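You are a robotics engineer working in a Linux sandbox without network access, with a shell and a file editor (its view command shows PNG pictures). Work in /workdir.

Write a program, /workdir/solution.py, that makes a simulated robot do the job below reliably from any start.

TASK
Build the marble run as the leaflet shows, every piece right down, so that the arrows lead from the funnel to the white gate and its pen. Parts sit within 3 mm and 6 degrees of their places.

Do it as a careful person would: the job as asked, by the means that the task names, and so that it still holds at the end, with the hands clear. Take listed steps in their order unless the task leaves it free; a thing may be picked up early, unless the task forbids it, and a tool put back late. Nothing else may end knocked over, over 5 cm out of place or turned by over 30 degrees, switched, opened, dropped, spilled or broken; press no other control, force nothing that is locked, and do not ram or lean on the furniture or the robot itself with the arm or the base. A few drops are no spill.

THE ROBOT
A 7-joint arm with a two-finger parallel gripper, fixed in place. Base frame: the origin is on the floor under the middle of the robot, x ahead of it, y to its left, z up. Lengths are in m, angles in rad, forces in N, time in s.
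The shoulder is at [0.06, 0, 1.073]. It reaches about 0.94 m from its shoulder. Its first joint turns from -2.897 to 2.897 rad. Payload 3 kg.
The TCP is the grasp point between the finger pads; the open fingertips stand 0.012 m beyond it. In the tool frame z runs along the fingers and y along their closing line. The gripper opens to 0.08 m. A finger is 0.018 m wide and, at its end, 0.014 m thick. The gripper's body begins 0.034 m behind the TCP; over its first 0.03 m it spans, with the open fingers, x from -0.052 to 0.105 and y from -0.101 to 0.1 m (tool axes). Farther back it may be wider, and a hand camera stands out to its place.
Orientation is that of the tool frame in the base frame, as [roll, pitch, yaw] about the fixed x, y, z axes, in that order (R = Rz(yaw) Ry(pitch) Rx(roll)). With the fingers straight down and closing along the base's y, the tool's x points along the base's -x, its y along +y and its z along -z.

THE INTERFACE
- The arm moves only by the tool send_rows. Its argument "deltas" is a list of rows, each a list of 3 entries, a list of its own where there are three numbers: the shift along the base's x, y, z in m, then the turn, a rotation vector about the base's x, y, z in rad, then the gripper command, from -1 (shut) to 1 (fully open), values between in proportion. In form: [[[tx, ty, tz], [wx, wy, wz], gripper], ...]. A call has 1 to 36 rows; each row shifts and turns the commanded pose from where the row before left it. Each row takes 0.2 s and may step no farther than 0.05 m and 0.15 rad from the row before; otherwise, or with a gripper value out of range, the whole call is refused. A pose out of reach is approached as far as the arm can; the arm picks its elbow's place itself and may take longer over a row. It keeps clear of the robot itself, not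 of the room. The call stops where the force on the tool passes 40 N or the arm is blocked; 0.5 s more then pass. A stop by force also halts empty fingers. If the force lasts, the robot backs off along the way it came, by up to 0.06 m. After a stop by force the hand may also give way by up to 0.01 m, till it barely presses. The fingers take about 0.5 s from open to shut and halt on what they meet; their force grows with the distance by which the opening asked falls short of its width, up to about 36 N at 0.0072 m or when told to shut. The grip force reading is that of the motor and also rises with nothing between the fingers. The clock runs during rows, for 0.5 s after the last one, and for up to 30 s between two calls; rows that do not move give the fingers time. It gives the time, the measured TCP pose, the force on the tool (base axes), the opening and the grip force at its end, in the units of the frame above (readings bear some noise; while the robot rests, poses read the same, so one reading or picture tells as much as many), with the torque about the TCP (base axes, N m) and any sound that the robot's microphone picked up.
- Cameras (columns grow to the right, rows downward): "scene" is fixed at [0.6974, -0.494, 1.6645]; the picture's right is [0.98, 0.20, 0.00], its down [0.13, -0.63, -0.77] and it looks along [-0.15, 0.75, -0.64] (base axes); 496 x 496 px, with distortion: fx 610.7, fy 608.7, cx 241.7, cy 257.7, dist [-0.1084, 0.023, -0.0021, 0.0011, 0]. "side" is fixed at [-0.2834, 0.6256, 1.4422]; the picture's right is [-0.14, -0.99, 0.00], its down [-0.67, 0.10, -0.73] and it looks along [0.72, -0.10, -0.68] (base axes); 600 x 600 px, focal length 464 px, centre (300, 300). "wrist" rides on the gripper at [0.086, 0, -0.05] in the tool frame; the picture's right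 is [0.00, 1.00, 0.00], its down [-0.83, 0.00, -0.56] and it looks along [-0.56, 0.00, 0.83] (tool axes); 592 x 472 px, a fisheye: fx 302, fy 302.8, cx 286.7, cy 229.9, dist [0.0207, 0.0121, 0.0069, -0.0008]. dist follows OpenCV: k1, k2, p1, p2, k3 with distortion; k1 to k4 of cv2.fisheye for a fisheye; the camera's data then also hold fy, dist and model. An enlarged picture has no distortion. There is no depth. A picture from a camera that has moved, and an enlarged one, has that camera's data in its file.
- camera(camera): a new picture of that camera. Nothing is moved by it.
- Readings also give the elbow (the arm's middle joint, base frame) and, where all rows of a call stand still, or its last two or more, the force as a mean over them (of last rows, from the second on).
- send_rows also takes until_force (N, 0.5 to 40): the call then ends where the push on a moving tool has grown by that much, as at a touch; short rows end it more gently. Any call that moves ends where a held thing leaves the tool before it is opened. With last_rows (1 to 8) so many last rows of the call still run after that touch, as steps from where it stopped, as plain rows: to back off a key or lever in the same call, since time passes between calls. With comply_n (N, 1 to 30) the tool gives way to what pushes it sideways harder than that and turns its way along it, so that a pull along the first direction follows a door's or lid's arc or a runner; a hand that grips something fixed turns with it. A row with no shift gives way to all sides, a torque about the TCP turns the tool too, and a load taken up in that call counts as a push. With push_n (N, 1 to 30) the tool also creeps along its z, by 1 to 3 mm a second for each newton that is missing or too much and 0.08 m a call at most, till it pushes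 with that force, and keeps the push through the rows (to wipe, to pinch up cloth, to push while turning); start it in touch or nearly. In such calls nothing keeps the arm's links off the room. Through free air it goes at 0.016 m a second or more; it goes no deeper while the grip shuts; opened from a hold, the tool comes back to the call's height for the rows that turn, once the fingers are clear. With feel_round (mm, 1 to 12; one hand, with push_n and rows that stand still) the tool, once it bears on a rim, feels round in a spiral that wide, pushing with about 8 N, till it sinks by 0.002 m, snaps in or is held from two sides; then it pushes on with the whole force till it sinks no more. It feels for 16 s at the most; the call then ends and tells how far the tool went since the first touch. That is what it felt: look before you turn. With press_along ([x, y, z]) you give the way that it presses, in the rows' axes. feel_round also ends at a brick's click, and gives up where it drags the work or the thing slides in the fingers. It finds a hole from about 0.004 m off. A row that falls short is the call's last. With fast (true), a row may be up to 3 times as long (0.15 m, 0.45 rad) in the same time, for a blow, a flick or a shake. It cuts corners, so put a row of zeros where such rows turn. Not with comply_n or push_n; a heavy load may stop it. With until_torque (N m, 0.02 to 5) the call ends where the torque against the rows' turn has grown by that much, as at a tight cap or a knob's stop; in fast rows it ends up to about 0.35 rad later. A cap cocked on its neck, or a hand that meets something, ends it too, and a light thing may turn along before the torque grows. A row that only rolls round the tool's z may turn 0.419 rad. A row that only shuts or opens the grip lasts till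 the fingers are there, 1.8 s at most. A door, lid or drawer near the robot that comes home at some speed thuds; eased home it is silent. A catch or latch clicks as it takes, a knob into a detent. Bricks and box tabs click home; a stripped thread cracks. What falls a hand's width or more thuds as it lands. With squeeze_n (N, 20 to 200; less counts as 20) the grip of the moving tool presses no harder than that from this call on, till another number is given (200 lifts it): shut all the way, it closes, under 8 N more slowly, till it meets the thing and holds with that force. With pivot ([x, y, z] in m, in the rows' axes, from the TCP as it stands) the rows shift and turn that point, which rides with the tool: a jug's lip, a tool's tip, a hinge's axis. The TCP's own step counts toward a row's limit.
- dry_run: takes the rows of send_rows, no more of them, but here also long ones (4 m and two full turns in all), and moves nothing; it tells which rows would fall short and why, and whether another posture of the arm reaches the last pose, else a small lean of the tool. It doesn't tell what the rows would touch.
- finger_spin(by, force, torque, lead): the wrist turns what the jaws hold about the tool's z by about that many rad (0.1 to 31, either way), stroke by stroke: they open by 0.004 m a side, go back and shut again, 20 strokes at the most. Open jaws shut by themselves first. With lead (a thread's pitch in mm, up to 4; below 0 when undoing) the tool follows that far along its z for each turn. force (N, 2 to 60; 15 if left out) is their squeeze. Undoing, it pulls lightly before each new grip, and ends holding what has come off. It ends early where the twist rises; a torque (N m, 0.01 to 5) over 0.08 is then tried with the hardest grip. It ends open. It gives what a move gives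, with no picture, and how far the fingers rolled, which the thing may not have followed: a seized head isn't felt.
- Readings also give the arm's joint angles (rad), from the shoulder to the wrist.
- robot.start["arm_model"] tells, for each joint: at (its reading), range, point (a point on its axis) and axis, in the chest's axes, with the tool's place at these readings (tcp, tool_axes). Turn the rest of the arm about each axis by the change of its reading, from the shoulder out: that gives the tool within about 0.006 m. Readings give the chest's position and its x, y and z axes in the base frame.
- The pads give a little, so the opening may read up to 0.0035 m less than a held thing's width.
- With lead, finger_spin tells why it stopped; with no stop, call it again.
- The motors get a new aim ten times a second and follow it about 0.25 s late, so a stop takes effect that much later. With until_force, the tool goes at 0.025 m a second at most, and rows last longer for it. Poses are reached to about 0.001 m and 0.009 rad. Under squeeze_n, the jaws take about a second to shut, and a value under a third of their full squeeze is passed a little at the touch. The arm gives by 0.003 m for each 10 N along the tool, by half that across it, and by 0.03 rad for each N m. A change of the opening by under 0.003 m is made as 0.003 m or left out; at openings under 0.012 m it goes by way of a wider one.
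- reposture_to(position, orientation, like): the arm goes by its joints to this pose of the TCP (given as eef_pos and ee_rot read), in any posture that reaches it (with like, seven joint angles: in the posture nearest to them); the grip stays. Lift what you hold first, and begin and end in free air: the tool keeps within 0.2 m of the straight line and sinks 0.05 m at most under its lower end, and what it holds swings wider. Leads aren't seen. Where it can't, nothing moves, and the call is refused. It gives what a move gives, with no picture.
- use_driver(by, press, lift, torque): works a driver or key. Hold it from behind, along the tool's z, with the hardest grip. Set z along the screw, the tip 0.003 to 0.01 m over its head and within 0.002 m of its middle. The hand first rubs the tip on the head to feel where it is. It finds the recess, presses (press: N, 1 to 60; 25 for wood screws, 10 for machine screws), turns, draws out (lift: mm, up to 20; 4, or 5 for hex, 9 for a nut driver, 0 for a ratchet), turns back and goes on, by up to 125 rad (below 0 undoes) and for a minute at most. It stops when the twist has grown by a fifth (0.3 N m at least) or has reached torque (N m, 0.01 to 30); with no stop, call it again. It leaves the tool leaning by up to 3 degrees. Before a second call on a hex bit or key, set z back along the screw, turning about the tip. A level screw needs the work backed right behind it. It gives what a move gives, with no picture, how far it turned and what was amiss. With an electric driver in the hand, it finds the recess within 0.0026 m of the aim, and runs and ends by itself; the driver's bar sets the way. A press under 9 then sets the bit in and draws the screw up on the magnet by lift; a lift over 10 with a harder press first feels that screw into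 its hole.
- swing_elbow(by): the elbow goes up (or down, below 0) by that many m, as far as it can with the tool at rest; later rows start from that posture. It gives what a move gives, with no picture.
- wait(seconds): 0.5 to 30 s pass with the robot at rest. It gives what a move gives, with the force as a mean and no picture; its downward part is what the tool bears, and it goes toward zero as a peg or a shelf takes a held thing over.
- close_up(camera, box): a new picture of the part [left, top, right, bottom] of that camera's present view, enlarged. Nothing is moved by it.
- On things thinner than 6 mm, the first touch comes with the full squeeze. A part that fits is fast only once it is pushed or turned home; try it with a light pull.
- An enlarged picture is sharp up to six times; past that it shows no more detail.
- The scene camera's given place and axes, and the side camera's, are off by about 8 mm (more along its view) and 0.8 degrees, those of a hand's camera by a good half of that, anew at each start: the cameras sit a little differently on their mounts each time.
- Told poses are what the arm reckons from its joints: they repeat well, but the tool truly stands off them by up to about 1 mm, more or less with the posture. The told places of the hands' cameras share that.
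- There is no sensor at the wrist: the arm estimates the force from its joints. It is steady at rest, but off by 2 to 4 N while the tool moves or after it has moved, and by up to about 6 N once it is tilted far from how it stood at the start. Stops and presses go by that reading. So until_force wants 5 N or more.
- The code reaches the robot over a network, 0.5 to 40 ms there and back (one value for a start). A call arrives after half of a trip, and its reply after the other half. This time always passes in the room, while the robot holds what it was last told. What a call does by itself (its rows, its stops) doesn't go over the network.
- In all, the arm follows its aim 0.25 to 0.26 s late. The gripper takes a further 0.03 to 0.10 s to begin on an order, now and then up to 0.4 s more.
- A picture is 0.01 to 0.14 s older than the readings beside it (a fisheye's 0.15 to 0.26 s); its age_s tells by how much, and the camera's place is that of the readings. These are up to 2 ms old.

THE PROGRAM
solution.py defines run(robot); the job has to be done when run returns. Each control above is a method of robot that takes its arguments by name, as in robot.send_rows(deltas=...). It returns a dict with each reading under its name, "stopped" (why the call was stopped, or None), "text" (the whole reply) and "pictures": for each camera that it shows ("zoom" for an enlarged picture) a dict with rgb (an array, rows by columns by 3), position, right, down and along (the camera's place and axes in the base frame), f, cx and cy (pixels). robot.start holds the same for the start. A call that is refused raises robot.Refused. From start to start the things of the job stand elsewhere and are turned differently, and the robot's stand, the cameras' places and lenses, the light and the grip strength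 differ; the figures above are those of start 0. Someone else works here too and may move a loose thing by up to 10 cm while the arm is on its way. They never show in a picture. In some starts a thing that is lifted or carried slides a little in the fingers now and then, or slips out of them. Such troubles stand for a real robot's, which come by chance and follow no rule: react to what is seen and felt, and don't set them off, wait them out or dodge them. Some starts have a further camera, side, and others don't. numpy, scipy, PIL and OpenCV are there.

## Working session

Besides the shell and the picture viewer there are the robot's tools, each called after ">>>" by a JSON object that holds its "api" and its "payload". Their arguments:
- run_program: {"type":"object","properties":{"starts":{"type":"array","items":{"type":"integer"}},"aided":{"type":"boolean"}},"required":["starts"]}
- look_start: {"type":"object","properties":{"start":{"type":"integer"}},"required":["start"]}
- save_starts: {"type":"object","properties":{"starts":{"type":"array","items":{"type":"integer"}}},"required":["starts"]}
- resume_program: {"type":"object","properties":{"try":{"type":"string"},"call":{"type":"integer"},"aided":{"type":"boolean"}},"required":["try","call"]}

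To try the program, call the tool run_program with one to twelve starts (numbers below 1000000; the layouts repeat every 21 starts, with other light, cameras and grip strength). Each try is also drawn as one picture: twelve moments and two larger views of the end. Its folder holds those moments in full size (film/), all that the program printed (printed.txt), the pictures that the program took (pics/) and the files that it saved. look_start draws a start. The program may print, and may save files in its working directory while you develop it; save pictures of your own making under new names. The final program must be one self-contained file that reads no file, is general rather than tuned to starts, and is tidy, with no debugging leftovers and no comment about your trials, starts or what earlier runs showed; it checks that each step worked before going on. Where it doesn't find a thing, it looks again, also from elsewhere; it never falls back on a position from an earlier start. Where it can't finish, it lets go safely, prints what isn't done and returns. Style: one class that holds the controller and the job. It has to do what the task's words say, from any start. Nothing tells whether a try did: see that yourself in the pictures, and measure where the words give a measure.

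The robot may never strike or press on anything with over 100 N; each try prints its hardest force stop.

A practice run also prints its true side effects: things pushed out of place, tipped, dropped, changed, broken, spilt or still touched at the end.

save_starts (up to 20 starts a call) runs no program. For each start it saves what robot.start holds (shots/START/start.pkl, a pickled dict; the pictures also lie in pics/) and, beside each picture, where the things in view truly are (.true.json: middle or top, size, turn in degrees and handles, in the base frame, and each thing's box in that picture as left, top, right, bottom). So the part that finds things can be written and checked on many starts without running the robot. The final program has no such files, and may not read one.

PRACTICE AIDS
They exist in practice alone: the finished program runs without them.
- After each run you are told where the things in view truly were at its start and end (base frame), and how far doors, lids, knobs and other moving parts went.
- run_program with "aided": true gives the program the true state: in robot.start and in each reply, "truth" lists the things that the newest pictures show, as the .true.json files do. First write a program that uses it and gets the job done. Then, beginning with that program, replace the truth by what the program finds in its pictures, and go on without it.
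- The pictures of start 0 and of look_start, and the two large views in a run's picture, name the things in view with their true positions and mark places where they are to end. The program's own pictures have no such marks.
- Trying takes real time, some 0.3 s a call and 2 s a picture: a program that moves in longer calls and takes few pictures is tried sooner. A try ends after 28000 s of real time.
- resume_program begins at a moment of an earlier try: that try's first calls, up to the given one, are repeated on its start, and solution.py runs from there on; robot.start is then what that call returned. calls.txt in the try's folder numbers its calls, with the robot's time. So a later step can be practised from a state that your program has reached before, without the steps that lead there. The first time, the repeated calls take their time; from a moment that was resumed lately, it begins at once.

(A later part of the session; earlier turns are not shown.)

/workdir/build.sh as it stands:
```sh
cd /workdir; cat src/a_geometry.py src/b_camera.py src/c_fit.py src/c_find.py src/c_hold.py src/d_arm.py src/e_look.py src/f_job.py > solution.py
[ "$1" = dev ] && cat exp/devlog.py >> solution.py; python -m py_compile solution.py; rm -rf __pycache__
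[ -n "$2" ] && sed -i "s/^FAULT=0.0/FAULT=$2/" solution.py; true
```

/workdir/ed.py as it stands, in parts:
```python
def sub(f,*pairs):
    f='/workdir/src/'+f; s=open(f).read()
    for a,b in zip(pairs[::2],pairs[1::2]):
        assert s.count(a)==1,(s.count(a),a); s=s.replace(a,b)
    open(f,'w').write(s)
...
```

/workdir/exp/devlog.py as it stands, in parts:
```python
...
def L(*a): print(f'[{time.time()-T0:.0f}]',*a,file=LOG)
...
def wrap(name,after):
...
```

```bash
cd /workdir && cat src/c_hold.py src/d_arm.py src/c_fit.py
```

```text
def find_clutter(spots, board):
    """Points on the tall things behind the board, with the leaflet's whole sheet and a margin."""
    spots = moved(inv(board.pose), spots)
    spots = spots[(spots > (board.half[0], -0.75, 0.02)).all(1) & (spots < (0.6, 0.75, 0.35)).all(1)]
    spots = spots[cKDTree(spots).query_ball_point(spots, 0.03, return_length=True) > 4]
    points = (spots[spots[:, 2] > 0.055, None] + grid(*[around(0.01, 0.005)] * 2, [0])).reshape(-1, 3)
    if len(spots) > 20:
        terms = np.c_[spots[:, 1:], np.ones(len(spots))]
        triples = np.random.default_rng(0).integers(len(spots), size=(300, 3))
        planes = np.linalg.pinv(terms[triples]) @ spots[triples, :1]
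        on = max(abs((terms @ planes)[..., 0] - spots[:, 0]) < 0.005, key=np.sum)
        plane = np.linalg.pinv(terms[on]) @ spots[on, 0]
        sheet = grid(np.arange(spots[on, 1].min() - 0.08, spots[on, 1].max() + 0.08, 0.003), np.arange(0, 0.3, 0.003), [1])
        points = np.concatenate([points[points[:, 0] < points[:, 1:] @ plane[:2] + plane[2] - 0.02],
                                 points[(points[:, 1] < sheet[0, 0]) | (points[:, 1] > sheet[-1, 0])],
                                 np.c_[sheet @ plane, sheet[:, :2]]])
    return moved(board.pose, points)


# Holding a piece. A hold is the tool's pose in the piece's frame.

def spin_of(piece):
    """How far a lying piece is spun about its axis, as resting() takes it."""
    return 0.0 if piece.kind == "chute" else np.pi / 2 - bearing(piece.pose[2, :3])


def rest_of(piece):
    """The resting tilt that the piece is nearest to."""
    return min(RESTS[piece.kind],
               key=lambda tilt: norm(resting(piece, Z, tilt, 0, spin_of(piece)).pose[2, :3] - piece.pose[2, :3]))


def all_holds(piece):
    """The holds that come from above with the fingers about level, their widths and their flaws."""
    ways = np.array([turn((spin - spin_of(piece)) * Z) @ FINGERS_DOWN @ turn(tilt * Y)
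                     for spin, tilt in product(circle(24), circle(72))])
    tools = piece.pose @ ways
    ways = ways[(-tools[:, 2, 2] > np.cos(MOST_LEAN)) & (abs(tools[:, 2, 1]) < 0.4)]
    grips = list(product(GRIPS[piece.kind], ((0.003, 0), (0.007, 0.6))))
    holds = [shift(piece.scale * np.array([x, 0, z]) / 1000) @ ways @ shift(-on_pad * Z)
             for (x, z, _, _), (on_pad, _) in grips]
    facts = [(piece.scale * width / 1000, flaw + more) for (_, _, width, flaw), (_, more) in grips]
    return np.concatenate(holds), *np.repeat(facts, len(ways), 0).T


def fits_hand(piece, holds, width, poses):
    """With which holds only the pads touch the piece, and the fingers can rise from it at these poses."""
    points, fits = moved(inv(holds), piece.scale * SURFACE[piece.kind][::5]), np.ones(len(holds), bool)
    ups = [unit((pose @ holds)[:, None, 2, :3] * (1, 0, 1)) for pose in poses]
    swept = np.concatenate([points] + [points - rise * up for up in ups for rise in (0.012, 0.024)], 1)
    for index, block in enumerate(hand_blocks(width + 0.007)):
        low, high, near = block.min((0, 1)) - 0.003, block.max((0, 1)) + 0.003, swept if index < 6 else points
        fits &= ~((near > low) & (near < high)).all(2).any(1)
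    return fits


def columns(step):
    """The columns that the piece of a step stands in."""
    return sorted({np.floor(LEAFLET[step][2]), np.ceil(LEAFLET[step][2])})


class Setback(Exception):
    """A step didn't go as planned."""


class MarbleRun:
    def __init__(self, robot):
        self.robot, self.reading = robot, robot.start
        self.arm = SimpleNamespace(**{name: np.array(value) for name, value in robot.start["arm_model"].items()})
        self.arm.chest = np.array(robot.start["chest position"])
        self.shoulder = self.arm.chest + self.arm.point[0]
        self.aim, self.opening = self.tool(), FULL_OPENING
        self.mount = inv(self.tool()) @ make_view(robot.start["pictures"]["wrist"]).told
        self.seat = np.eye(4)    # how the camera truly sits on that mount
        self.board = self.base = self.grey = None
        self.pieces = [SimpleNamespace(colour=colour, kind=kind, pose=None, scale=1.0, step=None, tries=0)
                       for colour, kind, *_ in LEAFLET]
        self.held = self.hold = self.picked_at = None
        self.setbacks = 0    # in a row
        self.random = np.random.default_rng(0)

        # Until it is seen, the work is taken to be where the fixed camera looks, well below the hand.
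        scene, level = make_view(robot.start["pictures"]["scene"]).pose, self.tool()[2, 3] - 0.3
        aim = scene[:3, 3] + scene[:3, 2] * (level - scene[2, 3]) / scene[2, 2]
        self.centre = np.r_[self.shoulder[:2] + 0.55 * unit((aim - self.shoulder)[:2]), level]
        self.ground = np.full((800, 800), level + 0.25, np.float32)

    # The arm

    def tool(self):
        """The measured pose of the tool."""
        return frame(self.reading["eef_pos"], Rotation.from_euler("xyz", self.reading["ee_rot"]).as_matrix().T)

    def roll(self, tools):
        """About where the last joint stands at these poses."""
        angle = bearing(tools[..., :3, 3] - self.shoulder) - lean_and_yaw(tools)[1]
        return wrapped(angle, self.arm.range[6].mean())

    def chain(self, joints):
        """For sets of joint angles: the tool's pose, and a point on each joint's axis and that axis."""
        link = np.tile(shift(self.arm.chest), (len(joints), 1, 1))
        points, axes = [], []
        for angle, point, axis in zip((joints - self.arm.at).T, self.arm.point, self.arm.axis):
            points.append(moved(link, point))
            axes.append(link[:, :3, :3] @ axis)
            joint = np.tile(np.eye(4), (len(joints), 1, 1))
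            joint[:, :3, :3] = Rotation.from_rotvec(angle[:, None] * axis).as_matrix()
            joint[:, :3, 3] = point - joint[:, :3, :3] @ point
            link = link @ joint
        return link @ frame(self.arm.tcp, self.arm.tool_axes), np.stack(points, 1), np.stack(axes, 1)

    def postures(self, tools):
        """Joint angles with the elbow up, and how far from its limits the arm then is (rad;
        negative where it doesn't reach)."""
        joints = np.tile([0, 0.3, 0, 1.8, 0, 1.05, 0], (len(tools), 1))
        joints[:, 0], joints[:, 6] = bearing(tools[:, :3, 3] - self.shoulder), self.roll(tools)
        for _ in range(16):
            reached, points, axes = self.chain(joints)
            error = np.hstack([tools[:, :3, 3] - reached[:, :3, 3], 0.3 * turn_between(reached, tools)])
            effect = np.dstack([np.cross(axes, reached[:, None, :3, 3] - points), 0.3 * axes])
            effect[:, 2] = 0
            step = effect @ np.linalg.solve(effect.transpose(0, 2, 1) @ effect + 2e-4 * np.eye(6), error[..., None])
            joints += step[..., 0] / np.maximum(1, abs(step).max(1) / 0.4)
        low, high = self.arm.range.T.copy()
        low[3:6], high[4] = (0.55, -2.0, 0.2), 2.0    # short of a straight elbow or wrist
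        spare = np.minimum(joints - low, high - joints).min(1)
        return joints, np.where(norm(error, axis=1) < 0.001, spare, -1.0)

    def between(self, start, end, bow):
        """Poses from start to end, round the shoulder. The wrist turns the way that its joint
        allows, and half way the fingers lean toward the robot by a further bow."""
        swing = wrapped(bearing(end[:3, 3] - self.shoulder) - bearing(start[:3, 3] - self.shoulder))
        ahead, across = turn(-swing * Z, self.shoulder) @ end, unit(np.cross(Z, start[:3, 3] - self.shoulder))
        (lean, yaw), spin = lean_and_yaw(start), self.roll(start) - self.roll(end)
        tip, way = lean_and_yaw(ahead)[0] - lean, (ahead - start)[:3, 3]
        count = max(norm((end - start)[:3, 3]) / 0.03, (abs(spin + swing) + norm(tip) + 2 * abs(bow)) / 0.13)
        return np.array([turn(t * swing * Z, self.shoulder) @ shift(start[:3, 3] + t * way)
                         @ turn(lean + t * tip + np.sin(np.pi * t) * bow * across)
                         @ turn((yaw + t * spin) * Z) @ FINGERS_DOWN for t in np.linspace(0, 1, int(count) + 2)])

    def follow(self, poses, step=0.035, **options):
        """Moves through the poses and tells whether the tool got to the last one. A small miss of
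        the move before is partly chance, so only half of it is made up for."""
        rows, grip, here = [], float(2 * self.opening / FULL_OPENING - 1), self.tool()
        way, twist, self.aim = (self.aim - here)[:3, 3], turn_between(here, self.aim), poses[-1]
        if norm(way) < 0.0015 and norm(twist) < 0.015:
            here = shift(way / 2) @ turn(twist / 2, here[:3, 3]) @ here
        for start, end in zip([here, *poses], poses):
            way, twist = end[:3, 3] - start[:3, 3], turn_between(start, end)
            count = int(max(norm(way) / step, norm(twist) / 0.145)) + 1
            rows += [[(way / count).tolist(), (twist / count).tolist(), grip]] * count
        for first in range(0, len(rows), 36):
            self.reading = self.robot.send_rows(deltas=rows[first:first + 36], **options)
            self.check_grip()
            if self.reading["stopped"] or "out of reach" in self.reading["text"]:
                return False
        return True

    def approach(self, pose):
        """Comes down to a pose nearby in short moves, which end closer to it than a long one."""
        for rise in (0.006, 0.002, 0, 0, 0):
            if not self.follow([shift(rise * Z) @ pose], 0.012):
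                raise Setback("the arm was held up")
            if not rise and norm((self.tool() - pose)[:2, 3]) < 0.0004:
                return

    def lower(self, pose, beyond=0.0):
        """Goes gently down to a pose, or that much beyond it, but stops at a touch. Tells how far
        above the pose the tool then is."""
        self.follow([shift(-beyond * Z) @ pose], 0.0025, until_force=8)
        return self.tool()[2, 3] - pose[2, 3]

    def way_to(self, goal):
        """Poses that lead to above the goal, over everything in between, with the joints at ease."""
        body, relief = hand_points(round(self.reading["gripper_width"], 2)), self.relief(self.held, 0.024)
        if self.held:
            body = np.concatenate([body, moved(inv(self.hold), self.held.scale * SURFACE[self.held.kind])])
        if not self.held or self.missing():
            relief = np.maximum(relief, self.ground.min() + 0.055)
        wide = self.relief(self.held, LINK + 0.1) + LINK    # the elbow strays on the way
        paths = [self.between(self.tool(), goal, bow) for bow in (0, 0.3, -0.3, 0.6)]
        for path in paths:
            heights, links = path[:, 2, 3], self.links(self.postures(path)[0])
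            spare = np.minimum(self.headroom(relief, moved(path, body)), self.headroom(wide, links)) - 0.015
            needed = np.maximum(ndimage.maximum_filter1d(heights - spare, 3), heights.min() if self.held else heights)
            heights[:] = np.minimum(np.maximum.accumulate(needed), np.maximum.accumulate(needed[::-1])[::-1])
        ease = np.array([min(self.postures(path)[1].min(), 0.3) for path in paths])
        return paths[np.argmax(ease > ease.max() - 0.08)]

    def travel(self, goal):
        """Goes to a pose anywhere over the table, and brings the elbow back up if it has strayed."""
        step = 0.018 if self.held else 0.04
        if self.follow(self.way_to(goal), step):
            elbow = self.chain(self.postures(self.tool()[None])[0])[1][0, 3]
            if norm(elbow - self.reading["elbow"]) > 0.065:
                self.reading = self.robot.swing_elbow(by=0.3)
            if self.follow([goal], step):
                return
        raise Setback("the arm was held up on its way")

    def grip(self, opening):
        self.opening = min(opening, FULL_OPENING)
        still = [[0, 0, 0], [0, 0, 0], float(2 * self.opening / FULL_OPENING - 1)]
        self.reading = self.robot.send_rows(deltas=[still] * 3)

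    def check_grip(self):
        if self.held and self.reading["gripper_width"] < 0.008:
            piece, self.held = self.held, None
            piece.pose = None
            raise Setback(f"the {piece.colour} {piece.kind} isn't in the hand")

    # Keeping clear

    def things(self, without=None):
        """The base and the pieces whose places are known."""
        return [thing for thing in (self.base, *self.pieces) if thing and thing.pose is not None and thing is not without]

    def missing(self):
        return [piece for piece in self.pieces if piece.pose is None]

    def cells(self, points):
        index = np.clip((points[..., :2] - self.centre[:2]) / CELL + len(self.ground) / 2, 0, len(self.ground) - 1)
        return index[..., 0].astype(int), index[..., 1].astype(int)

    def relief(self, without, gap):
        """The map of heights, with all but one of the things on it, and everything widened by a gap."""
        heights, rounds = self.ground.copy(), int(gap / 0.012) + 1
        for points in map(surface, self.things(without)):
            np.maximum.at(heights, self.cells(points), points[:, 2])
        disc = cv2.getStructuringElement(cv2.MORPH_ELLIPSE, (2 * round(gap / rounds / CELL) + 1,) * 2)
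        return cv2.dilate(heights, disc, iterations=rounds)

    def reliefs(self, without):
        """The maps that the hand has to clear and had better clear at work, and the one for the wrist."""
        return self.relief(without, 0.004), self.relief(without, 0.014), self.relief(without, LINK + 0.03) + LINK

    def headroom(self, relief, points):
        return (points[..., 2] - relief[self.cells(points)]).min(-1)

    def links(self, joints):
        """The centres of balls that hold the wrist and the forearm, which bulges to the left."""
        tools, points, axes = self.chain(joints)
        forearm = ((0, -0.01), (0, 0.08), (0.07, 0.075), (0.14, 0.06), (0.22, 0.03), (0.22, 0), (0.3, 0))
        return np.stack([moved(tools, -back * Z) for back in (0.15, 0.21, 0.26)]
                        + [points[:, 5] - back * axes[:, 4] + left * axes[:, 5] for back, left in forearm], 1)

    def strain(self, tools, opening, reliefs, reserve=0.08):
        """How awkward these poses of the tool are; infinite where something is in the way or the
        arm doesn't reach them with some reserve (rad)."""
        (tight, roomy, wide), hand = reliefs, hand_points(round(min(opening, FULL_OPENING), 3))
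        strain, left = np.full(len(tools), np.inf), np.flatnonzero(-tools[:, 2, 2] > np.cos(MOST_LEAN - reserve))
        left = left[self.headroom(tight, moved(tools[left], hand[::23])) > 0]
        for some in np.split(left, range(300, len(left), 300)) if len(left) else ():
            joints, spare = self.postures(tools[some])
            points = moved(tools[some], hand) - np.where(hand[:, 2:] > -0.03, 0.001, 0.004) * Z
            cost = (2 * norm(lean_and_yaw(tools[some])[0], axis=1) ** 2 + 5 * abs(tools[some, 2, 1])
                    + 5 * np.maximum(0.28 - spare, 0) + (self.headroom(roomy, points) < 0))
            clear = (self.headroom(tight, points) > 0) & (self.headroom(wide, self.links(joints)) > 0)
            strain[some] = np.where(clear & (spare > reserve), cost, np.inf)
        return strain


# Fitting shapes to pictures. A thing has a kind, a pose and a scale.

def sized(thing):
    return thing.pose @ np.diag([thing.scale] * 3 + [1])


def surface(thing):
    return moved(sized(thing), SURFACE[thing.kind])


def middle(thing):
    return moved(sized(thing), MIDDLE)


def mark_edges(view):
    """Adds the picture's smoothed tones, and its edges' strengths and (doubled) angles."""
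    tones = cv2.GaussianBlur(np.sqrt(view.rgb + np.float32(5)), (0, 0), 0.8)
    right, down = cv2.Sobel(tones, -1, 1, 0), cv2.Sobel(tones, -1, 0, 1)
    power = (right ** 2 + down ** 2).sum(2)
    grain = max(float(np.median(power[view.free > 0])), 0.3)
    view.tones, view.strength = tones / grain ** 0.5, power / (power + 6 * grain)
    view.angles = np.dstack([(right ** 2 - down ** 2).sum(2), (2 * right * down).sum(2)])
    view.angles /= (power + 6 * grain)[..., None]
    return view


def outline(things, eye, others=(), shapes=FINE):
    """The things' edges that show from the eye, as short strokes: two ends x strokes x 3. An edge
    just in front of a parallel face of the same thing doesn't show."""
    sides, strokes = [], []
    for thing in [*things, *others]:
        shape, pose = shapes[thing.kind], sized(thing)
        front = ((moved(inv(pose), eye) - shape.quads[:, 0]) * shape.normals).sum(1) > 0
        sides.append((shape, pose, front, moved(pose, shape.quads[front])))
    for shape, pose, front, own in sides[:len(things)]:
        edge = (front[shape.one] != front[shape.other]) | (shape.sharp & front[shape.one])
        lines = moved(pose, shape.strokes[:, edge])
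        parallel = shape.normals[np.where(front[shape.one], shape.one, shape.other)[edge]] @ shape.normals[front].T > 0.9
        beyond = crossings(eye, lines.mean(0), own)
        lines = lines[:, ~((beyond < -0.0003) | (parallel & (beyond > 0.001) & (beyond < 0.01))).any(1)]
        for quads in (side[3] for side in sides if side[3] is not own):
            corners = unit(quads.reshape(-1, 3) - eye)
            hidden = unit(lines[0] - eye) @ corners.mean(0) >= (corners @ corners.mean(0)).min()
            if hidden.any():
                hidden[hidden] = crossings(eye, lines[:, hidden].mean(0), quads).min(1) < -0.0003
                lines = lines[:, ~hidden]
        strokes.append(lines)
    return np.concatenate(strokes, 1)


def draw(view, strokes):
    """The strokes' pixels, normals and lengths in a picture; no length where it doesn't show them."""
    starts, ends = project(view, strokes)
    pixels, ways = (starts + ends) / 2, ends - starts
    return pixels, unit(ways)[:, ::-1] * [1, -1], norm(ways, axis=1) * sample(view.free, pixels)


def agreement(things, views, shifts=np.zeros((1, 3)), others=(), shapes=FINE, doubt=30):
    """How well the outline runs along the pictures' edges (up to 1), for each shift of the things.
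    An outline of which fewer pixels show than the doubt counts for little."""
    total, length, centre = np.zeros(len(shifts)), doubt, np.mean([middle(thing) for thing in things], 0)
    for view in views:
        pixels, normals, lengths = draw(view, outline(things, view.pose[:3, 3], others, shapes))
        slides = (project(view, centre + shifts) - project(view, centre)).astype(np.float32)
        found = sample(view.angles, pixels.astype(np.float32) + slides[:, None]).reshape(len(shifts), -1)
        total += found @ (lengths * [np.cos(2 * bearing(normals)), np.sin(2 * bearing(normals))]).T.ravel()
        length += lengths.sum()
    return total / length


def nearest_edges(view, pixels, normals, reach):
    """How far along its normal each pixel lies from an edge within about that reach, and a weight."""
    steps = np.arange(-round(2.5 * reach) - 1.5, round(2.5 * reach) + 2, 0.5)
    tones = sample(view.tones, pixels[:, None] + normals[:, None] * steps[:, None])
    slope = norm(tones[:, 2:] - tones[:, :-2], axis=2)
    before, here, after, steps = slope[:, :-2], slope[:, 1:-1], slope[:, 2:], steps[2:-2]
    trust = (here > before) * (here >= after) * here ** 2 / (here ** 2 + 0.15)
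    best = np.arange(len(pixels)), (trust * here ** 0.3 * np.exp(-0.5 * (steps / reach) ** 2)).argmax(1)
    bend = np.minimum(before - 2 * here + after, -1e-6)
    miss = steps[best[1]] + np.clip(0.25 * (before - after) / bend, -0.5, 0.5)[best]
    return miss, trust[best] / (1 + (miss / reach) ** 2) ** 2


def fit(things, views, motion, spread, slack, others=()):
    """The parameters x, about as large as spread at most, for which motion(x, view) lays the
    things' outline on the pictures' edges. At first these may lie off it by slack (m)."""
    x = np.zeros(len(spread))
    for stage in (1, 0.5, 0.25, 0.1):
        seen = [(view, outline(things, moved(inv(motion(x, view)), view.pose[:3, 3]), others)) for view in views]
        for _ in range(3):
            stiffness, pull = np.eye(len(x)), -x / spread
            for view, strokes in seen:
                now = moved(motion(x, view), strokes)
                pixels, normals, lengths = draw(view, now)
                if lengths.sum() > 20:
                    zoom = view.focal[0] / np.average(norm(now[0] - view.pose[:3, 3], axis=1), weights=lengths)
                    miss, weight = nearest_edges(view, pixels, normals, max(stage * slack * zoom, 0.8))
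                    nudges = np.array([motion(x + nudge, view) for nudge in 0.001 * np.diag(spread)])
                    effect = ((project(view, moved(nudges, strokes[0])) - project(view, now[0])) * normals).sum(2)
                    weighted = 0.15 * weight * lengths * effect / 0.001
                    stiffness, pull = stiffness + weighted @ effect.T / 0.001, pull + weighted @ miss
            x += np.linalg.solve(stiffness, pull) * spread
    return x


def fit_motion(things, views, slack, turns, others=()):
    """The rigid motion that fits things to pictures; turns: how far they may be off about x, y, z."""
    centre = np.mean([middle(thing) for thing in things], 0)

    def motion(x, view=None):
        return shift(x[:3]) @ turn(x[3:], centre)
    return motion(fit(things, views, motion, np.array([slack] * 3 + list(turns)), slack, others))


def fit_camera(base, things, views, slack):
    """Fits the camera's seat, the kit's scale and the base's pose together. Gives the change of the seat."""
    centre = base.pose[:3, 3]

    def resized(x):
        return changed(base, pose=shift(x[6:9]) @ turn(x[9:12], centre) @ base.pose, scale=base.scale + x[12])

    def seat(x):
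        return shift(x[:3]) @ turn(x[3:6])

    def motion(x, view):
        return view.pose @ inv(view.pose @ seat(x)) @ sized(resized(x)) @ inv(sized(base))
    x = fit([base], views, motion, np.array([0.01] * 9 + [0.002, 0.002, 0.1, 0.1]), slack, things)
    vars(base).update(vars(resized(x)))
    return seat(x)


def grid(*steps):
    """All points with these x, y and z."""
    return np.stack(np.meshgrid(*steps, indexing="ij"), -1).reshape(-1, 3)


def around(reach, gap):
    return np.arange(-round(reach / gap), round(reach / gap) + 1) * gap


def coarse(view, point, pixel):
    """A smaller copy of a view, whose pixels are that wide (m) at the point."""
    factor = min(1.0, norm(point - view.pose[:3, 3]) / pixel / view.focal[0])
    rgb, free = (cv2.resize(image, None, None, factor, factor, cv2.INTER_AREA) for image in (view.rgb, view.free))
    return mark_edges(changed(view, rgb=rgb, free=free, focal=view.focal * factor,
                              centre=(view.centre + 0.5) * factor - 0.5))


def best_of(guesses, views, shifts, others=(), shapes=ROUGH):
    """The guess that agrees best with the pictures, under the best of the shifts."""
    scores = np.array([agreement([guess], views, shifts, others, shapes) for guess in guesses])
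    which, way = np.unravel_index(scores.argmax(), scores.shape)
    return changed(guesses[which], pose=shift(shifts[way]) @ guesses[which].pose)
```

```bash
cd /workdir && cat exp/devlog.py lg.py dev.py mont.py ed.py; ls runs | tail -20
```

```text
import time, pickle, traceback, functools
LOG=open('log.txt','w',buffering=1); T0=time.time(); ME=[None]; PICS=[0]
def L(*a): print(f'[{time.time()-T0:.0f}]',*a,file=LOG)
def mm(v): return '('+' '.join(f'{x*1e3:.1f}' for x in np.ravel(v))+')'
def dg(v): return '('+' '.join(f'{np.degrees(x):.1f}' for x in np.ravel(v))+')'
def diff(a,b): return mm(moved(b,MIDDLE)-moved(a,MIDDLE))+dg(turn_between(a,b))
def dshow(v,things,others):
    u,n,sh=draw(v,outline(things,v.pose[:3,3],others)); im=np.ascontiguousarray(v.rgb[...,::-1])
    for p in u[sh>0]: cv2.circle(im,tuple((p*8).round().astype(int).tolist()),7,(0,255,0),-1,cv2.LINE_AA,3)
    return im
_refit=refit
def refit(piece,views,others,slack=.003):
    r=_refit(piece,views,others,slack); who=traceback.extract_stack(limit=2)[0].name
    if who in ('inspect','measure_hold','pick','socket_pose','find_askew','shows','refine'):
        L('   refit',who,getattr(piece,'colour','base'),f'{r.score:.2f}',diff(piece.pose,r.pose),[getattr(v,'n',0) for v in views])
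        if who!='shows':
            for v in views: cv2.imwrite(f'v{v.n:03d}.jpg',dshow(v,[r],others))
    return r
def wrap(name,after):
    f=getattr(MarbleRun,name)
    def g(self,*a,**k):
        b=self.base.pose if self.base else None
        r=f(self,*a,**k); self.was=b
        try: after(self,r,*a)
        except Exception as e: L('LOGBUG',name,repr(e))
        return r
    setattr(MarbleRun,name,g)
def _pic(s,r,*a):
    PICS[0]+=1; r.n=PICS[0]
    pickle.dump((changed(r,tones=0,strength=0,angles=0,free=0,rgb=cv2.imencode('.jpg',r.rgb,[1,97,7,0x111111])[1]),s.reading['gripper_width'],s.tool(),s.base,s.pieces,s.held,s.hold),open('views.pkl','ab'))
wrap('picture',_pic)
def _fol(s,r,poses,*a):
    if traceback.extract_stack(limit=3)[0].name=='approach': L('    app',mm((s.tool()-poses[-1])[:3,3]),mm(turn_between(poses[-1],s.tool())))
    q=np.array(s.reading['joint angles']); d=q-s.postures(s.tool()[None])[0][0]
    if (not r and 'as was asked' not in str(s.reading['stopped'])) or abs(d).max()>1.5: L('   follow',r,str(s.reading['stopped'] or (not r and 'reach'))[:110].replace('\n',' '),'short',mm((poses[-1]-s.tool())[:3,3]),'q',q.round(1).tolist(),'F',s.reading['contact_force'])
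wrap('follow',_fol)
wrap('lower',lambda s,r,p,*a:L('  lower',mm(r),'xy',mm((s.tool()-p)[:2,3])))
wrap('grip',lambda s,r,o:o or L('  grip',s.reading['gripper_width'],s.reading['gripper_force']))
wrap('track_run',lambda s,r,v,*a:L('  track',True,diff(s.was,s.base.pose),f'{sighting([s.base,*s.built()],v):.2f}'))
wrap('is_seated',lambda s,r,p,k:norm((s.place_of(k)-p.pose)[:3,3])>.03 or L('  seated',k,p.colour,r,diff(s.place_of(k),p.pose)))
def state(s): pickle.dump({k:v for k,v in vars(s).items() if k not in('robot','reading')}|{'reading':{k:v for k,v in s.reading.items() if k!='pictures'}},open(f'state{PICS[0]:03d}.pkl','wb'))
def _plan(s,m,p,k):
    if not m: state(s); return L('PLAN none',k,p.colour)
    L('PLAN',k,p.colour,p.kind,mm(middle(p)),f'tilt {np.degrees(np.arccos(p.pose[2,2].clip(-1,1))):.0f}','final' if m.final else 'park'+mm(m.target[:3,3]),'hold',mm(m.hold[:3,3]),'leans',dg([norm(lean_and_yaw(x@m.hold)[0]) for x in (p.pose,m.target)]),'clock',s.reading['clock'])
wrap('plan',_plan)
def _sur(s,r,*a):
    state(s); L('SURVEY seat',mm(s.seat[:3,3]),mm(turn_between(np.eye(4),s.seat)),'scale',round(s.base.scale,4),'base',mm(moved(sized(s.base),np.array([0,-.0275,.01]))),dg(bearing(s.base.pose[:3,0])),'missing',[p.colour for p in s.pieces if p.pose is None])
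def _rev(s,r,*a):
    _sur(s,r)
    if s.missing():
        T=s.robot.camera(camera='scene').get('truth',[]); C={p.colour for p in s.missing()}
        L('TRUE',[(t['name'].split()[0],t['centre'],t['tilt'],t['yaw']) for t in T if t['name'].split()[0] in C and 'board' not in t['name'] and min(norm(middle(p)-t['centre']) for p in s.things())>.01])
wrap('survey',_sur); wrap('review',_rev)
def _si(self,*a): Exception.__init__(self,*a); L('SETBACK',*a,'pic',PICS[0],'>'.join([f.name for f in traceback.extract_stack() if f.name not in('g','_si')][-3:]))
Setback.__init__=_si
FAULT=0.0
def run(robot):
    F={}; RNG=np.random.default_rng()
    class R:
        def __getattr__(_,n): return getattr(robot,n)
        def send_rows(_,deltas,**k):
            if not s.held: F['at']=None; F['n']=0
            elif FAULT and 'until_force' not in k:
                if F['at'] is None: F['at']=RNG.integers(2,38) if RNG.random()<FAULT else 1e9
                i=F['at']-F['n']; F['n']+=len(deltas)
                if 0<=i<len(deltas):
                    g=min(1.,2*(s.reading['gripper_width']+.006)/.08-1); z=[0,0,0]
                    if i: robot.send_rows(deltas=deltas[:i])
                    r=robot.send_rows(deltas=[deltas[i],[*deltas[i][:2],g],[z,z,g],[z,z,g],[[0,0,.03],z,g],[z,z,g],[z,z,-1.]]); L('DROP at',mm(r['eef_pos'])); return r
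            return robot.send_rows(deltas=deltas,**k)
        def swing_elbow(_,by):
            a=s.reading; r=robot.swing_elbow(by=by); m=s.chain(s.postures(s.tool()[None])[0])[1][0,3]
            L('    swing',a['joint angles'][1:3],r['joint angles'][1:3],mm(a['elbow']-m),mm(r['elbow']-m),mm(np.array(r['eef_pos'])-a['eef_pos'])); return r
    s=MarbleRun(R())
    try: s.build()
    except Exception as e: L('CRASH',repr(e),[(f.name,f.lineno) for f in traceback.extract_tb(e.__traceback__) if f.name!='g']); print('CRASH',repr(e)[:200])
    finally: state(s); L('END',len(s.built()),'clock',s.reading['clock'])
# compact view of run logs: python lg.py 010 [start]
import sys,glob,re
def nums(t): return [float(x) for x in re.findall(r'-?\d+\.\d+',t)]
brief='-b' in sys.argv; A=[a for a in sys.argv[1:] if a[0]!='-']
for f in sorted(glob.glob(f'/workdir/runs/{A[0]}_start{A[1] if len(A)>1 else "*"}/log.txt'),key=lambda f:int(f.split('start')[1].split('/')[0])):
    print('==',f.split('/')[3]); cur=''; odd=False; lo={}; worst=[0,0]
    def flush():
        global cur,odd
        if cur and (odd or not brief): print(cur)
        cur=''; odd=False
    for l in open(f):
        t=l.split(None,1)[1].strip() if l[0]=='[' else l.rstrip(); w=t.split()
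        if not w: continue
        if w[0]=='refit':
            n=nums(t); k=w[1][:4]; lo[k]=min(lo.get(k,1),n[0]) if k!='meas' else 1
            if k=='meas': c=lo['_']=lo.get('_',0)+1; 
            if k=='meas' and c%3==0: lo['hold']=min(lo.get('hold',1),n[0])
            if k=='meas' and c%3==2: continue
            if (k!='show' and max(map(abs,n[1:4]))>2.5) or (n[0]<.4 and k!='sock' and not t.endswith('[]')): cur+=f' <{k} {w[2]} {n[0]} {max(map(abs,n[1:4]))} {t[t.rindex("["):]}>'; odd=True
        elif w[0]=='PLAN':
            flush(); cur=t if w[1]=='none' else f"{w[1]} {w[2]} t{w[8]} {'fin' if 'final' in t else 'park'} {t[t.index('leans')+6:t.index('clock')]}"; odd=('final' not in t or int(w[8])>20) and '-q' not in sys.argv
        elif w[0]=='lower': n=nums(t); cur+=f' L{n[0]}'; odd|=abs(n[0])>2.5
        elif w[0]=='swing': lo['swings']=lo.get('swings',0)+1
        elif w[0]=='app' or "t in the hand" in t: pass
        elif w[0]=='DROP': cur+=f' DROP z{nums(t)[2]:.0f}'; odd=True
        elif w[0]=='grip': cur+=f' w{float(w[1])*1e3:.1f}'
        elif w[0]=='track':
            n=nums(t); lo['track']=min(lo.get('track',1),n[-1])
            if max(map(abs,n[:3]))>2.5 or w[1]!='True': cur+=' <'+t+'>'; odd=True
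        elif w[0]=='seated':
            n=nums(t); d=sum(x*x for x in n[:3])**.5; cur+=f' seat{n[:3]}'+(f' yaw{n[5]}' if w[2] in('white','red','green','orange','purple') else '')+('' if w[3]=='True' else ' NOT'); odd|=w[3]!='True'; worst[0]=max(worst[0],round(d,1))
            if w[2]=='white': worst[1]=n[5]
        elif w[0]=='SURVEY': flush(); (brief and t.endswith('[]')) or print('SURVEY',t[t.index('scale'):])
        else: flush(); print(l.strip()[:200].replace("'",''))
    flush(); print('   min',*[f'{k} {v}' for k,v in lo.items() if k not in('_','meas')],'worst',worst)
import glob,json,time,pickle,sys,os
exec(compile(''.join(open(f'/workdir/src/{_f}.py').read() for _f in 'a_geometry b_camera c_fit c_find c_hold d_arm e_look f_job'.split()),'/workdir/solution.py','exec'))
from tools_truth import truth
from mont import mont
np.set_printoptions(precision=3,suppress=True,linewidth=200)
MOUNT=frame([0.0858,0,-0.0497],[[0,1,0],[-.8269,0,-.5623],[-.5623,0,.8269]])
RUNS={int(d.split('start')[1]):d for d in sorted(glob.glob('/workdir/runs/00[78]_start*'))}
def loadpic(f):
    p=json.load(open(f[:-3]+'json')); p['rgb']=cv2.imread(f)[...,::-1].copy(); return p
def load(s):
    V=[make_view(loadpic(f)) for f in sorted(glob.glob(RUNS[s]+'/pics/*wrist.png'))]
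    for v in V: v.free=open_sight(v,MOUNT,.08)
    return V
def tz(s): return [t for t in truth(s%21) if 'base' in t['name']][0]['foot_top_z'][0]-.006
def show(v,things,others=(),crop=None,size=400):
    st=outline(things,v.pose[:3,3],others); u,n,sh=draw(v,st); sh=sh>0
    if crop is None: c=(u[sh].min(0)+u[sh].max(0))/2 if sh.any() else v.centre; r=np.ptp(u[sh],axis=0).max()*.65 if sh.any() else 200
    else: c=np.array(v.rgb.shape[1::-1])/2; r=c[0]
    k=size/(2*r); A=np.array([[k,0,size/2-k*c[0]],[0,k,size/2-k*c[1]]]); im=cv2.warpAffine(v.rgb[...,::-1],A,(size,size),flags=cv2.INTER_CUBIC)
    for p in u[sh]@A[:,:2].T+A[:,2]: cv2.circle(im,tuple((p*8).round().astype(int).tolist()),5,(0,255,0),-1,cv2.LINE_AA,3)
    return im
def true(s,name): return [t for t in truth(s%21) if name in t['name']]
def err(s,p,T=None):
    T=min(T or true(s,p.colour),key=lambda t:norm(t['centre']-middle(p)))
    c=moved(sized(p),SURFACE[p.kind][:,2].max()/2*Z)
    o=f"{norm(c-T['centre'])*1e3:.0f}"
    dt=np.degrees(np.arccos(min(1,p.pose[2,2])))-T['tilt']; dy=np.degrees(wrapped(bearing(p.pose[:3,0])-np.radians(T['yaw'])))
    return o+(f"t{dt:.0f}" if abs(dt)>4 else '')+(f"y{dy:.0f}" if p.kind=='chute' and abs(dy)>2 else '')
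def records(run):
    R={}; f=open(f'/workdir/runs/{run}/views.pkl','rb')
    while True:
        try: r=pickle.load(f)
        except EOFError: return R
        R[r[0].n]=r
_R={}
def at(run,n):
    """(controller, view) at picture n of a run"""
    if run not in _R: _R[run]=records(run)
    v,w,tool,base,pieces,held,hold=pickle.loads(pickle.dumps(_R[run][n]))
    s=MarbleRun.__new__(MarbleRun); vars(s).update(pickle.load(open(sorted(glob.glob(f'/workdir/runs/{run}/state*.pkl'))[0],'rb')))
    s.base,s.pieces,s.held,s.hold=base,pieces,held,hold
    s.reading.update(eef_pos=tool[:3,3],ee_rot=Rotation.from_matrix(tool[:3,:3]).as_euler('xyz'),gripper_width=w)
    v.rgb=cv2.imdecode(v.rgb,1); v.pose=v.told@s.seat; v.free=open_sight(v,s.mount@s.seat,w)
    return s,mark_edges(v)
def pc(s,colour,near=None): return min((p for p in s.pieces if p.colour==colour and p.pose is not None),key=lambda p:0 if near is None else norm(middle(p)[:2]-near))
def tile(ims,cols,f='/tmp/m.png'):
    ims=list(ims); ims+=[0*ims[0]]*(-len(ims)%cols); cv2.imwrite(f,np.vstack([np.hstack(ims[i:i+cols]) for i in range(0,len(ims),cols)]))
import sys,cv2,numpy as np
def mont(files,out,cols=3,size=600,label=True):
    ims=[]
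    for f in files:
        im=cv2.imread(f) if isinstance(f,str) else f
        s=size/max(im.shape[:2]); im=cv2.resize(im,None,fx=s,fy=s,interpolation=cv2.INTER_AREA if s<1 else cv2.INTER_CUBIC)
        ims.append(im)
    h=max(i.shape[0] for i in ims); w=max(i.shape[1] for i in ims)
    rows=(len(ims)+cols-1)//cols
    M=np.zeros((rows*h,cols*w,3),np.uint8)
    for k,(im,f) in enumerate(zip(ims,files)):
        if label and isinstance(f,str): cv2.putText(im,f.split('/')[-1][:-4],(4,18),0,.55,(0,255,255),2)
        M[k//cols*h:k//cols*h+im.shape[0],k%cols*w:k%cols*w+im.shape[1]]=im
    cv2.imwrite(out,M)
if __name__=='__main__': mont(sys.argv[4:],sys.argv[1],int(sys.argv[2]),int(sys.argv[3]))
def sub(f,*pairs):
    f='/workdir/src/'+f; s=open(f).read()
    for a,b in zip(pairs[::2],pairs[1::2]):
        assert s.count(a)==1,(s.count(a),a); s=s.replace(a,b)
    open(f,'w').write(s)
def fn(f,name,new):
    import re
    f='/workdir/src/'+f; s=open(f).read(); m=re.search(r'^( *)def '+name+r'\(',s,re.M); ind=m.group(1)
    e=re.search(r'\n+(?= {0,%d}\S)|\n*\Z'%len(ind),s[m.end():])
    new=new.strip('\n'); end=m.end()+(e.start() if new else e.end())
    open(f,'w').write(s[:m.start()]+new+s[end:])
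021_start15
022_start15
023_start10
023_start15
023_start2
023_start5
024_start0
024_start11
024_start13
024_start14
024_start17
024_start20
024_start3
024_start9
025_start12
025_start16
025_start18
025_start6
025_start7
025_start8
```

```bash
cd /workdir && cat src/a_geometry.py; python - <<'E'
from ed import *
sub('../exp/devlog.py'," or abs(d).max()>1.5: L(",": L(")
sub('../exp/devlog.py',"wrap('follow',_fol)","wrap('follow',_fol)\nwrap('travel',lambda s,r,g:abs(s.reading['joint angles'][2])>1.3 and L('  flipped',np.round(s.reading['joint angles'],1).tolist()))")
sub('../lg.py',"elif w[0]=='app' or","elif w[0]=='flipped': lo['flipped']=lo.get('flipped',0)+1\n        elif t.startswith('follow True') or w[0]=='app' or")
E
sh build.sh dev; grep -n "^FAULT" solution.py
```

```text
"""Builds the marble run of the leaflet.

The hand's camera is calibrated on the room, and the base and the pieces are found by fitting
their shapes to its pictures. Each piece is then gripped, measured in the hand, felt down into
its socket and checked by eye. A piece that lies on its side or is hard to reach is tilted or
set down on the way. Poses are 4 x 4 matrices in the robot's base frame, in metres.
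"""
from collections import Counter
from functools import lru_cache
from itertools import combinations, compress, islice, product
from types import SimpleNamespace

import cv2
import numpy as np
from numpy.linalg import inv, norm
from scipy import ndimage
from scipy.optimize import least_squares, linear_sum_assignment
from scipy.spatial import cKDTree
from scipy.spatial.transform import Rotation

# The leaflet's steps: colour, kind, place along the base in socket spacings (the pen is at +1),
# storey, and turn against the base. Unturned, an arrow points to the pen's end of the base and
# the gate opens into the pen.
LEAFLET = [
    ("blue", "tube", -1, 0, 0), ("blue", "tube", 0, 0, 0), ("white", "gate", 1, 0, 0),
    ("blue", "tube", -1, 1, 0), ("red", "chute", 0.5, 1, 0),
    ("green", "chute", -0.5, 2, 0), ("yellow", "tube", 1, 2, 0),
    ("orange", "chute", -0.5, 3, np.pi), ("yellow", "tube", 1, 3, 0),
    ("teal", "spire", -1, 4, 0), ("purple", "chute", 0.5, 4, np.pi),
    ("yellow", "tube", 1, 5, 0),
    ("pink", "funnel", 1, 6, 0),
]
HUES = {"purple": 270, "green": 122, "red": 358, "orange": 23, "pink": 342, "teal": 170, "blue": 217, "yellow": 41}

# The tilts at which a piece can rest on the table.
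RESTS = {"tube": np.radians([0, 90, 180]), "gate": np.radians([0, 90, 180]), "spire": np.radians([0, 90, 116.6]),
         "chute": np.radians([0, 90, -90, 180]), "funnel": np.radians([0, 61.5, 180])}

# Where the pads may meet a piece: x, z and width in mm, and how much worse that is than the best.
TUBE_GRIPS = [(0, 33, 32, 0), (0, 39, 32, 0.3), (0, 44, 32, 0.9), (0, 17, 32, 1), (0, 11, 32, 2)]
GRIPS = {"tube": TUBE_GRIPS, "gate": TUBE_GRIPS,
         "spire": [(0, 19.5, 32, 0), (0, 22.5, 32, 0.3)], "funnel": [(0, 38, 58, 0), (0, 42, 58, 0.5), (0, 4, 32, 3)],
         "chute": [(0, 21, 24, 0), (-18, 22, 24, 0.5), (18, 20, 24, 0.5),
                   (-55, 35, 32, 2), (55, 35, 32, 2), (-55, 46, 32, 3), (55, 44, 32, 2.5), (-55, 3.5, 32, 3)]}

# The kit at its nominal size; its true scale is measured on the base.
SPACING = 0.110       # between sockets
STOREY = 0.036        # from piece to piece in a column
FIRST_FOOT = 0.011    # of the lowest pieces, over the base's underside
SPIGOT = 0.009        # how deep a piece sinks into the one below
BOARD = 0.006         # thickness of the work board

X, Y, Z = np.eye(3)
FINGERS_DOWN = np.diag([-1.0, 1.0, -1.0, 1.0])
FULL_OPENING = 0.08
PLAY = 0.012          # by which the open fingers are wider than the piece
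LINK = 0.055          # radius of the wrist and the forearm
MOST_LEAN = 1.15      # of the fingers from straight down
CELL = 0.002          # of the map of heights
SEEN = 0.36           # the least agreement of an outline with the pictures that counts as a sighting


def changed(thing, **changes):
    return SimpleNamespace(**{**vars(thing), **changes})


# Rigid motions

def shift(vector):
    pose = np.eye(4)
    pose[:3, 3] = vector
    return pose


def turn(vector, about=(0, 0, 0)):
    pose = np.eye(4)
    pose[:3, :3] = cv2.Rodrigues(np.asarray(vector, float))[0]
    pose[:3, 3] = about - pose[:3, :3] @ about
    return pose


def frame(position, axes):
    pose = shift(position)
    pose[:3, :3] = Rotation.from_matrix(np.transpose(axes)).as_matrix()
    return pose


def moved(pose, points):
    """Points under a pose, or under each of a stack of poses."""
    origin = pose[..., None, :3, 3] if np.ndim(points) > 1 else pose[..., :3, 3]
    return points @ np.swapaxes(pose[..., :3, :3], -1, -2) + origin


def turn_between(start, end):
    return Rotation.from_matrix(end[..., :3, :3] @ np.swapaxes(start[..., :3, :3], -1, -2)).as_rotvec()


def unit(vectors):
    return vectors / (norm(vectors, axis=-1, keepdims=True) + 1e-12)


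def bearing(vectors):
    return np.arctan2(vectors[..., 1], vectors[..., 0])


def wrapped(angle, middle=0.0):
    return (angle - middle + np.pi) % (2 * np.pi) + middle - np.pi


def circle(count):
    return np.arange(count) * 2 * np.pi / count


def lean_and_yaw(tools):
    """Splits tool orientations into a yaw with the fingers down and a lean (rotation vector)."""
    along = tools[..., :3, 2]
    lean = unit(np.cross(-Z, along)) * np.arccos(np.clip(-along[..., 2:], -1, 1))
    return lean, bearing(Rotation.from_rotvec(-lean).apply(-tools[..., :3, 0]))


# Shapes, drawn in mm as quadrilaterals that run anticlockwise seen from outside

def skin(rings):
    rings = np.asarray(rings, float)
    corners = [rings[:-1, :-1], rings[:-1, 1:], rings[1:, 1:], rings[1:, :-1]]
    return np.stack(corners, 2).reshape(-1, 4, 3)


def lathe(profile, sides, x=0.0, start=0.0, end=2 * np.pi):
    angles = np.linspace(start, end, round(sides * (end - start) / (2 * np.pi)) + 1)
    return skin([[(x + r * np.cos(a), r * np.sin(a), z) for a in angles] for r, z in profile])


def draw_kind(kind, fine):
    """A piece standing on z = 0. The rough drawing leaves out the chamfers."""
    sides = 40 if fine else 16
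    foot = ([(11.9, 0), (13, 1.5)] if fine else [(12.6, 0)]) + [(13, 9), (16, 9)]
    rim = ([(16, 44.4), (15.4, 45)] if fine else [(16, 45)]) + [(13.8, 45)]
    tube = [(10.5, 0)] + foot + rim + [(13.8, 9), (10.5, 7), (10.5, 0)]
    if kind == "tube":
        return [lathe(tube, sides)]
    if kind == "spire":
        return [lathe([(0, 0)] + foot + [(16, 21), (2, 49), (0, 49)], sides)]
    if kind == "funnel":
        bowl = [(16, 17), (29, 31), (29, 43), (26.5, 43), (26.5, 32), (9.5, 17), (9.5, 0)]
        return [lathe([(9.5, 0)] + foot + bowl, sides)]
    if kind == "gate":
        sill, floor = [(0, 0)] + foot + [(16, 13)], [(13.8, 13), (0, 13)]
        lintel = [(16, 35)] + rim + [(13.8, 35)]
        left, right = np.radians([-90 - 37.5, -90 + 37.5])
        return [lathe(sill + lintel + floor, sides, 0, right, left + 2 * np.pi),
                lathe(sill + floor, sides, 0, left, right),
                lathe(lintel + lintel[:1], sides, 0, left, right)]
    if kind == "chute":
        def sloped(x, y, z):
            return x, y, 21.4 + z - 0.075 * x
        section = [(-12, -8), (12, -8), (12, 8), (9.5, 8), (9.5, -5), (-9.5, -5), (-9.5, 8), (-12, 8), (-12, -8)]
        arrow = [[(-20, -1.4), (7, -1.4), (7, 1.4), (-20, 1.4)], [(7, -4.6), (20, 0), (7, 4.6), (7, 0)]]
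        return [lathe([(0, 0)] + foot + rim + [(13.8, 20), (0, 20)], sides, -55), lathe(tube, sides, 55),
                skin([[sloped(x, y, z) for y, z in section] for x in (-45, 45)]),
                [[sloped(x, 12.2 * side, z) for x, z in outline[::-side]] for side in (-1, 1) for outline in arrow]]

    def corner(x, y, quarter):
        return [(x + 19.7 * np.cos(a), y + 19.7 * np.sin(a)) for a in np.radians(90 * quarter + np.arange(0, 91, 18))]

    def pen(out, z):
        bow = [(110 - (27 + out) * np.cos(a), -60 - (27 + out) * np.sin(a), z) for a in np.linspace(0, np.pi, 7)]
        return [(90 - out, -12, z)] + bow + [(130 + out, -12, z)]
    plate = (corner(120, 15, 0) + corner(-120, 15, 1) + corner(-120, -15, 2) + [(80.3, -34.7)]
             + corner(100, -70, 2) + corner(120, -70, 3) + [(139.7, 15)])
    hub = [(110, 0)] * len(plate)
    return ([skin([[(x, y, z) for x, y in ring] for ring, z in ((hub, 0), (plate, 0), (plate, 7), (hub, 7))]),
             skin([pen(1.5, 7), pen(1.5, 19), pen(-1.5, 19), pen(-1.5, 7)])]
            + [lathe([(17, 7), (17, 20), (13.8, 20), (13.8, 7)], sides, x) for x in (-110, 0, 110)])


def cover(quads, gap):
    """Points all over the quadrilaterals, at most a gap apart."""
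    points = []
    for a, b, c, d in quads:
        u = np.linspace(0, 1, int(max(norm(b - a), norm(c - d)) / gap) + 2)[:, None, None]
        v = np.linspace(0, 1, int(max(norm(d - a), norm(c - b)) / gap) + 2)[:, None]
        points.append(((a + (b - a) * u) * (1 - v) + (d + (c - d) * u) * v).reshape(-1, 3))
    return np.unique(np.concatenate(points).round(5), axis=0)


def make_shape(kind, fine):
    """A kind's faces, and short strokes along their edges with the two faces that meet there."""
    quads = np.concatenate(draw_kind(kind, fine)) / 1000
    normals = unit(np.cross(quads[:, 2] - quads[:, 0], quads[:, 3] - quads[:, 1]))
    edges = {}
    for face, quad in enumerate(quads.round(6).tolist()):
        for a, b in zip(quad, quad[1:] + quad[:1]):
            if a != b:
                edges.setdefault((*min(a, b), *max(a, b)), []).append(face)
    strokes, faces = [], []
    for ends, shared in edges.items():
        a, b = np.reshape(ends, (2, 3))
        count = max(1, round(norm(b - a) / (0.002 if fine else 0.005)))
        strokes += [a + (b - a) * [[i], [i + 1]] / count for i in range(count)]
        faces += [(shared[0], shared[-1])] * count
    one, other = np.transpose(faces)
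    return SimpleNamespace(quads=quads, normals=normals, strokes=np.stack(strokes, 1), one=one, other=other,
                           sharp=(one == other) | ((normals[one] * normals[other]).sum(1) < 0.85))


def window_of(gate):
    """The gate's shape with none but the strokes round its window."""
    points = gate.strokes.mean(0)
    keep = (abs(points[:, 2] - 0.024) < 0.0115) & (abs(bearing(points) + np.pi / 2) < np.radians(38))
    return changed(gate, strokes=gate.strokes[:, keep], one=gate.one[keep], other=gate.other[keep], sharp=gate.sharp[keep])


KINDS = ("base", "chute", "funnel", "spire", "gate", "tube")
ROUGH = {kind: make_shape(kind, False) for kind in KINDS}
FINE = {kind: make_shape(kind, True) for kind in KINDS}
WINDOW = {**FINE, "gate": window_of(FINE["gate"])}
SURFACE = {kind: cover(ROUGH[kind].quads, 0.003) for kind in KINDS}
MIDDLE = 0.024 * Z


def hand_blocks(opening):
    """The fingers, the gripper's body, the wrist and what is fixed to them, as blocks of two
    rectangles each, in the tool frame. The camera's block comes last."""
    def block(*levels):
        return [[(x0, y0, z), (x1, y0, z), (x1, y1, z), (x0, y1, z)] for x0, x1, y0, y1, z in levels]
    half = 500 * opening
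    finger = np.array([block((-9, 9, half, half + 14.5, 12), (-9, 9, half, half + 14.5, -6)),
                       block((-9, 9, half + 8, half + 15, -6), (-11, 11, half + 13, half + 27, -24)),
                       block((-11, 11, half + 13, half + 27, -24), (-11, 11, half + 13, half + 27, -36))])
    camera = [[(106, y, -65), (86, y, -79), (72, y, -59), (92, y, -45)] for y in (-15, 15)]
    return np.concatenate([finger, finger * [1, -1, 1], [
        block((-20, 20, -102, 102, -34), (-32, 32, -102, 102, -105)),
        block((-45, 45, -90, 90, -110), (-45, 45, -90, 90, -150)),
        block((-52, -27, -17, 17, -43), (-52, -27, -17, 17, -83)),
        block((25, 30, -7, 7, -82), (75, 80, -7, 7, -62)), camera]]) / 1000


def block_faces(block):
    return np.concatenate([block, skin(block[:, [0, 1, 2, 3, 0]])])


@lru_cache
def hand_points(opening):
    return np.concatenate([cover(block_faces(block), 0.007 if index < 6 else 0.016)
                           for index, block in enumerate(hand_blocks(opening))])
1506:FAULT=0.0
```

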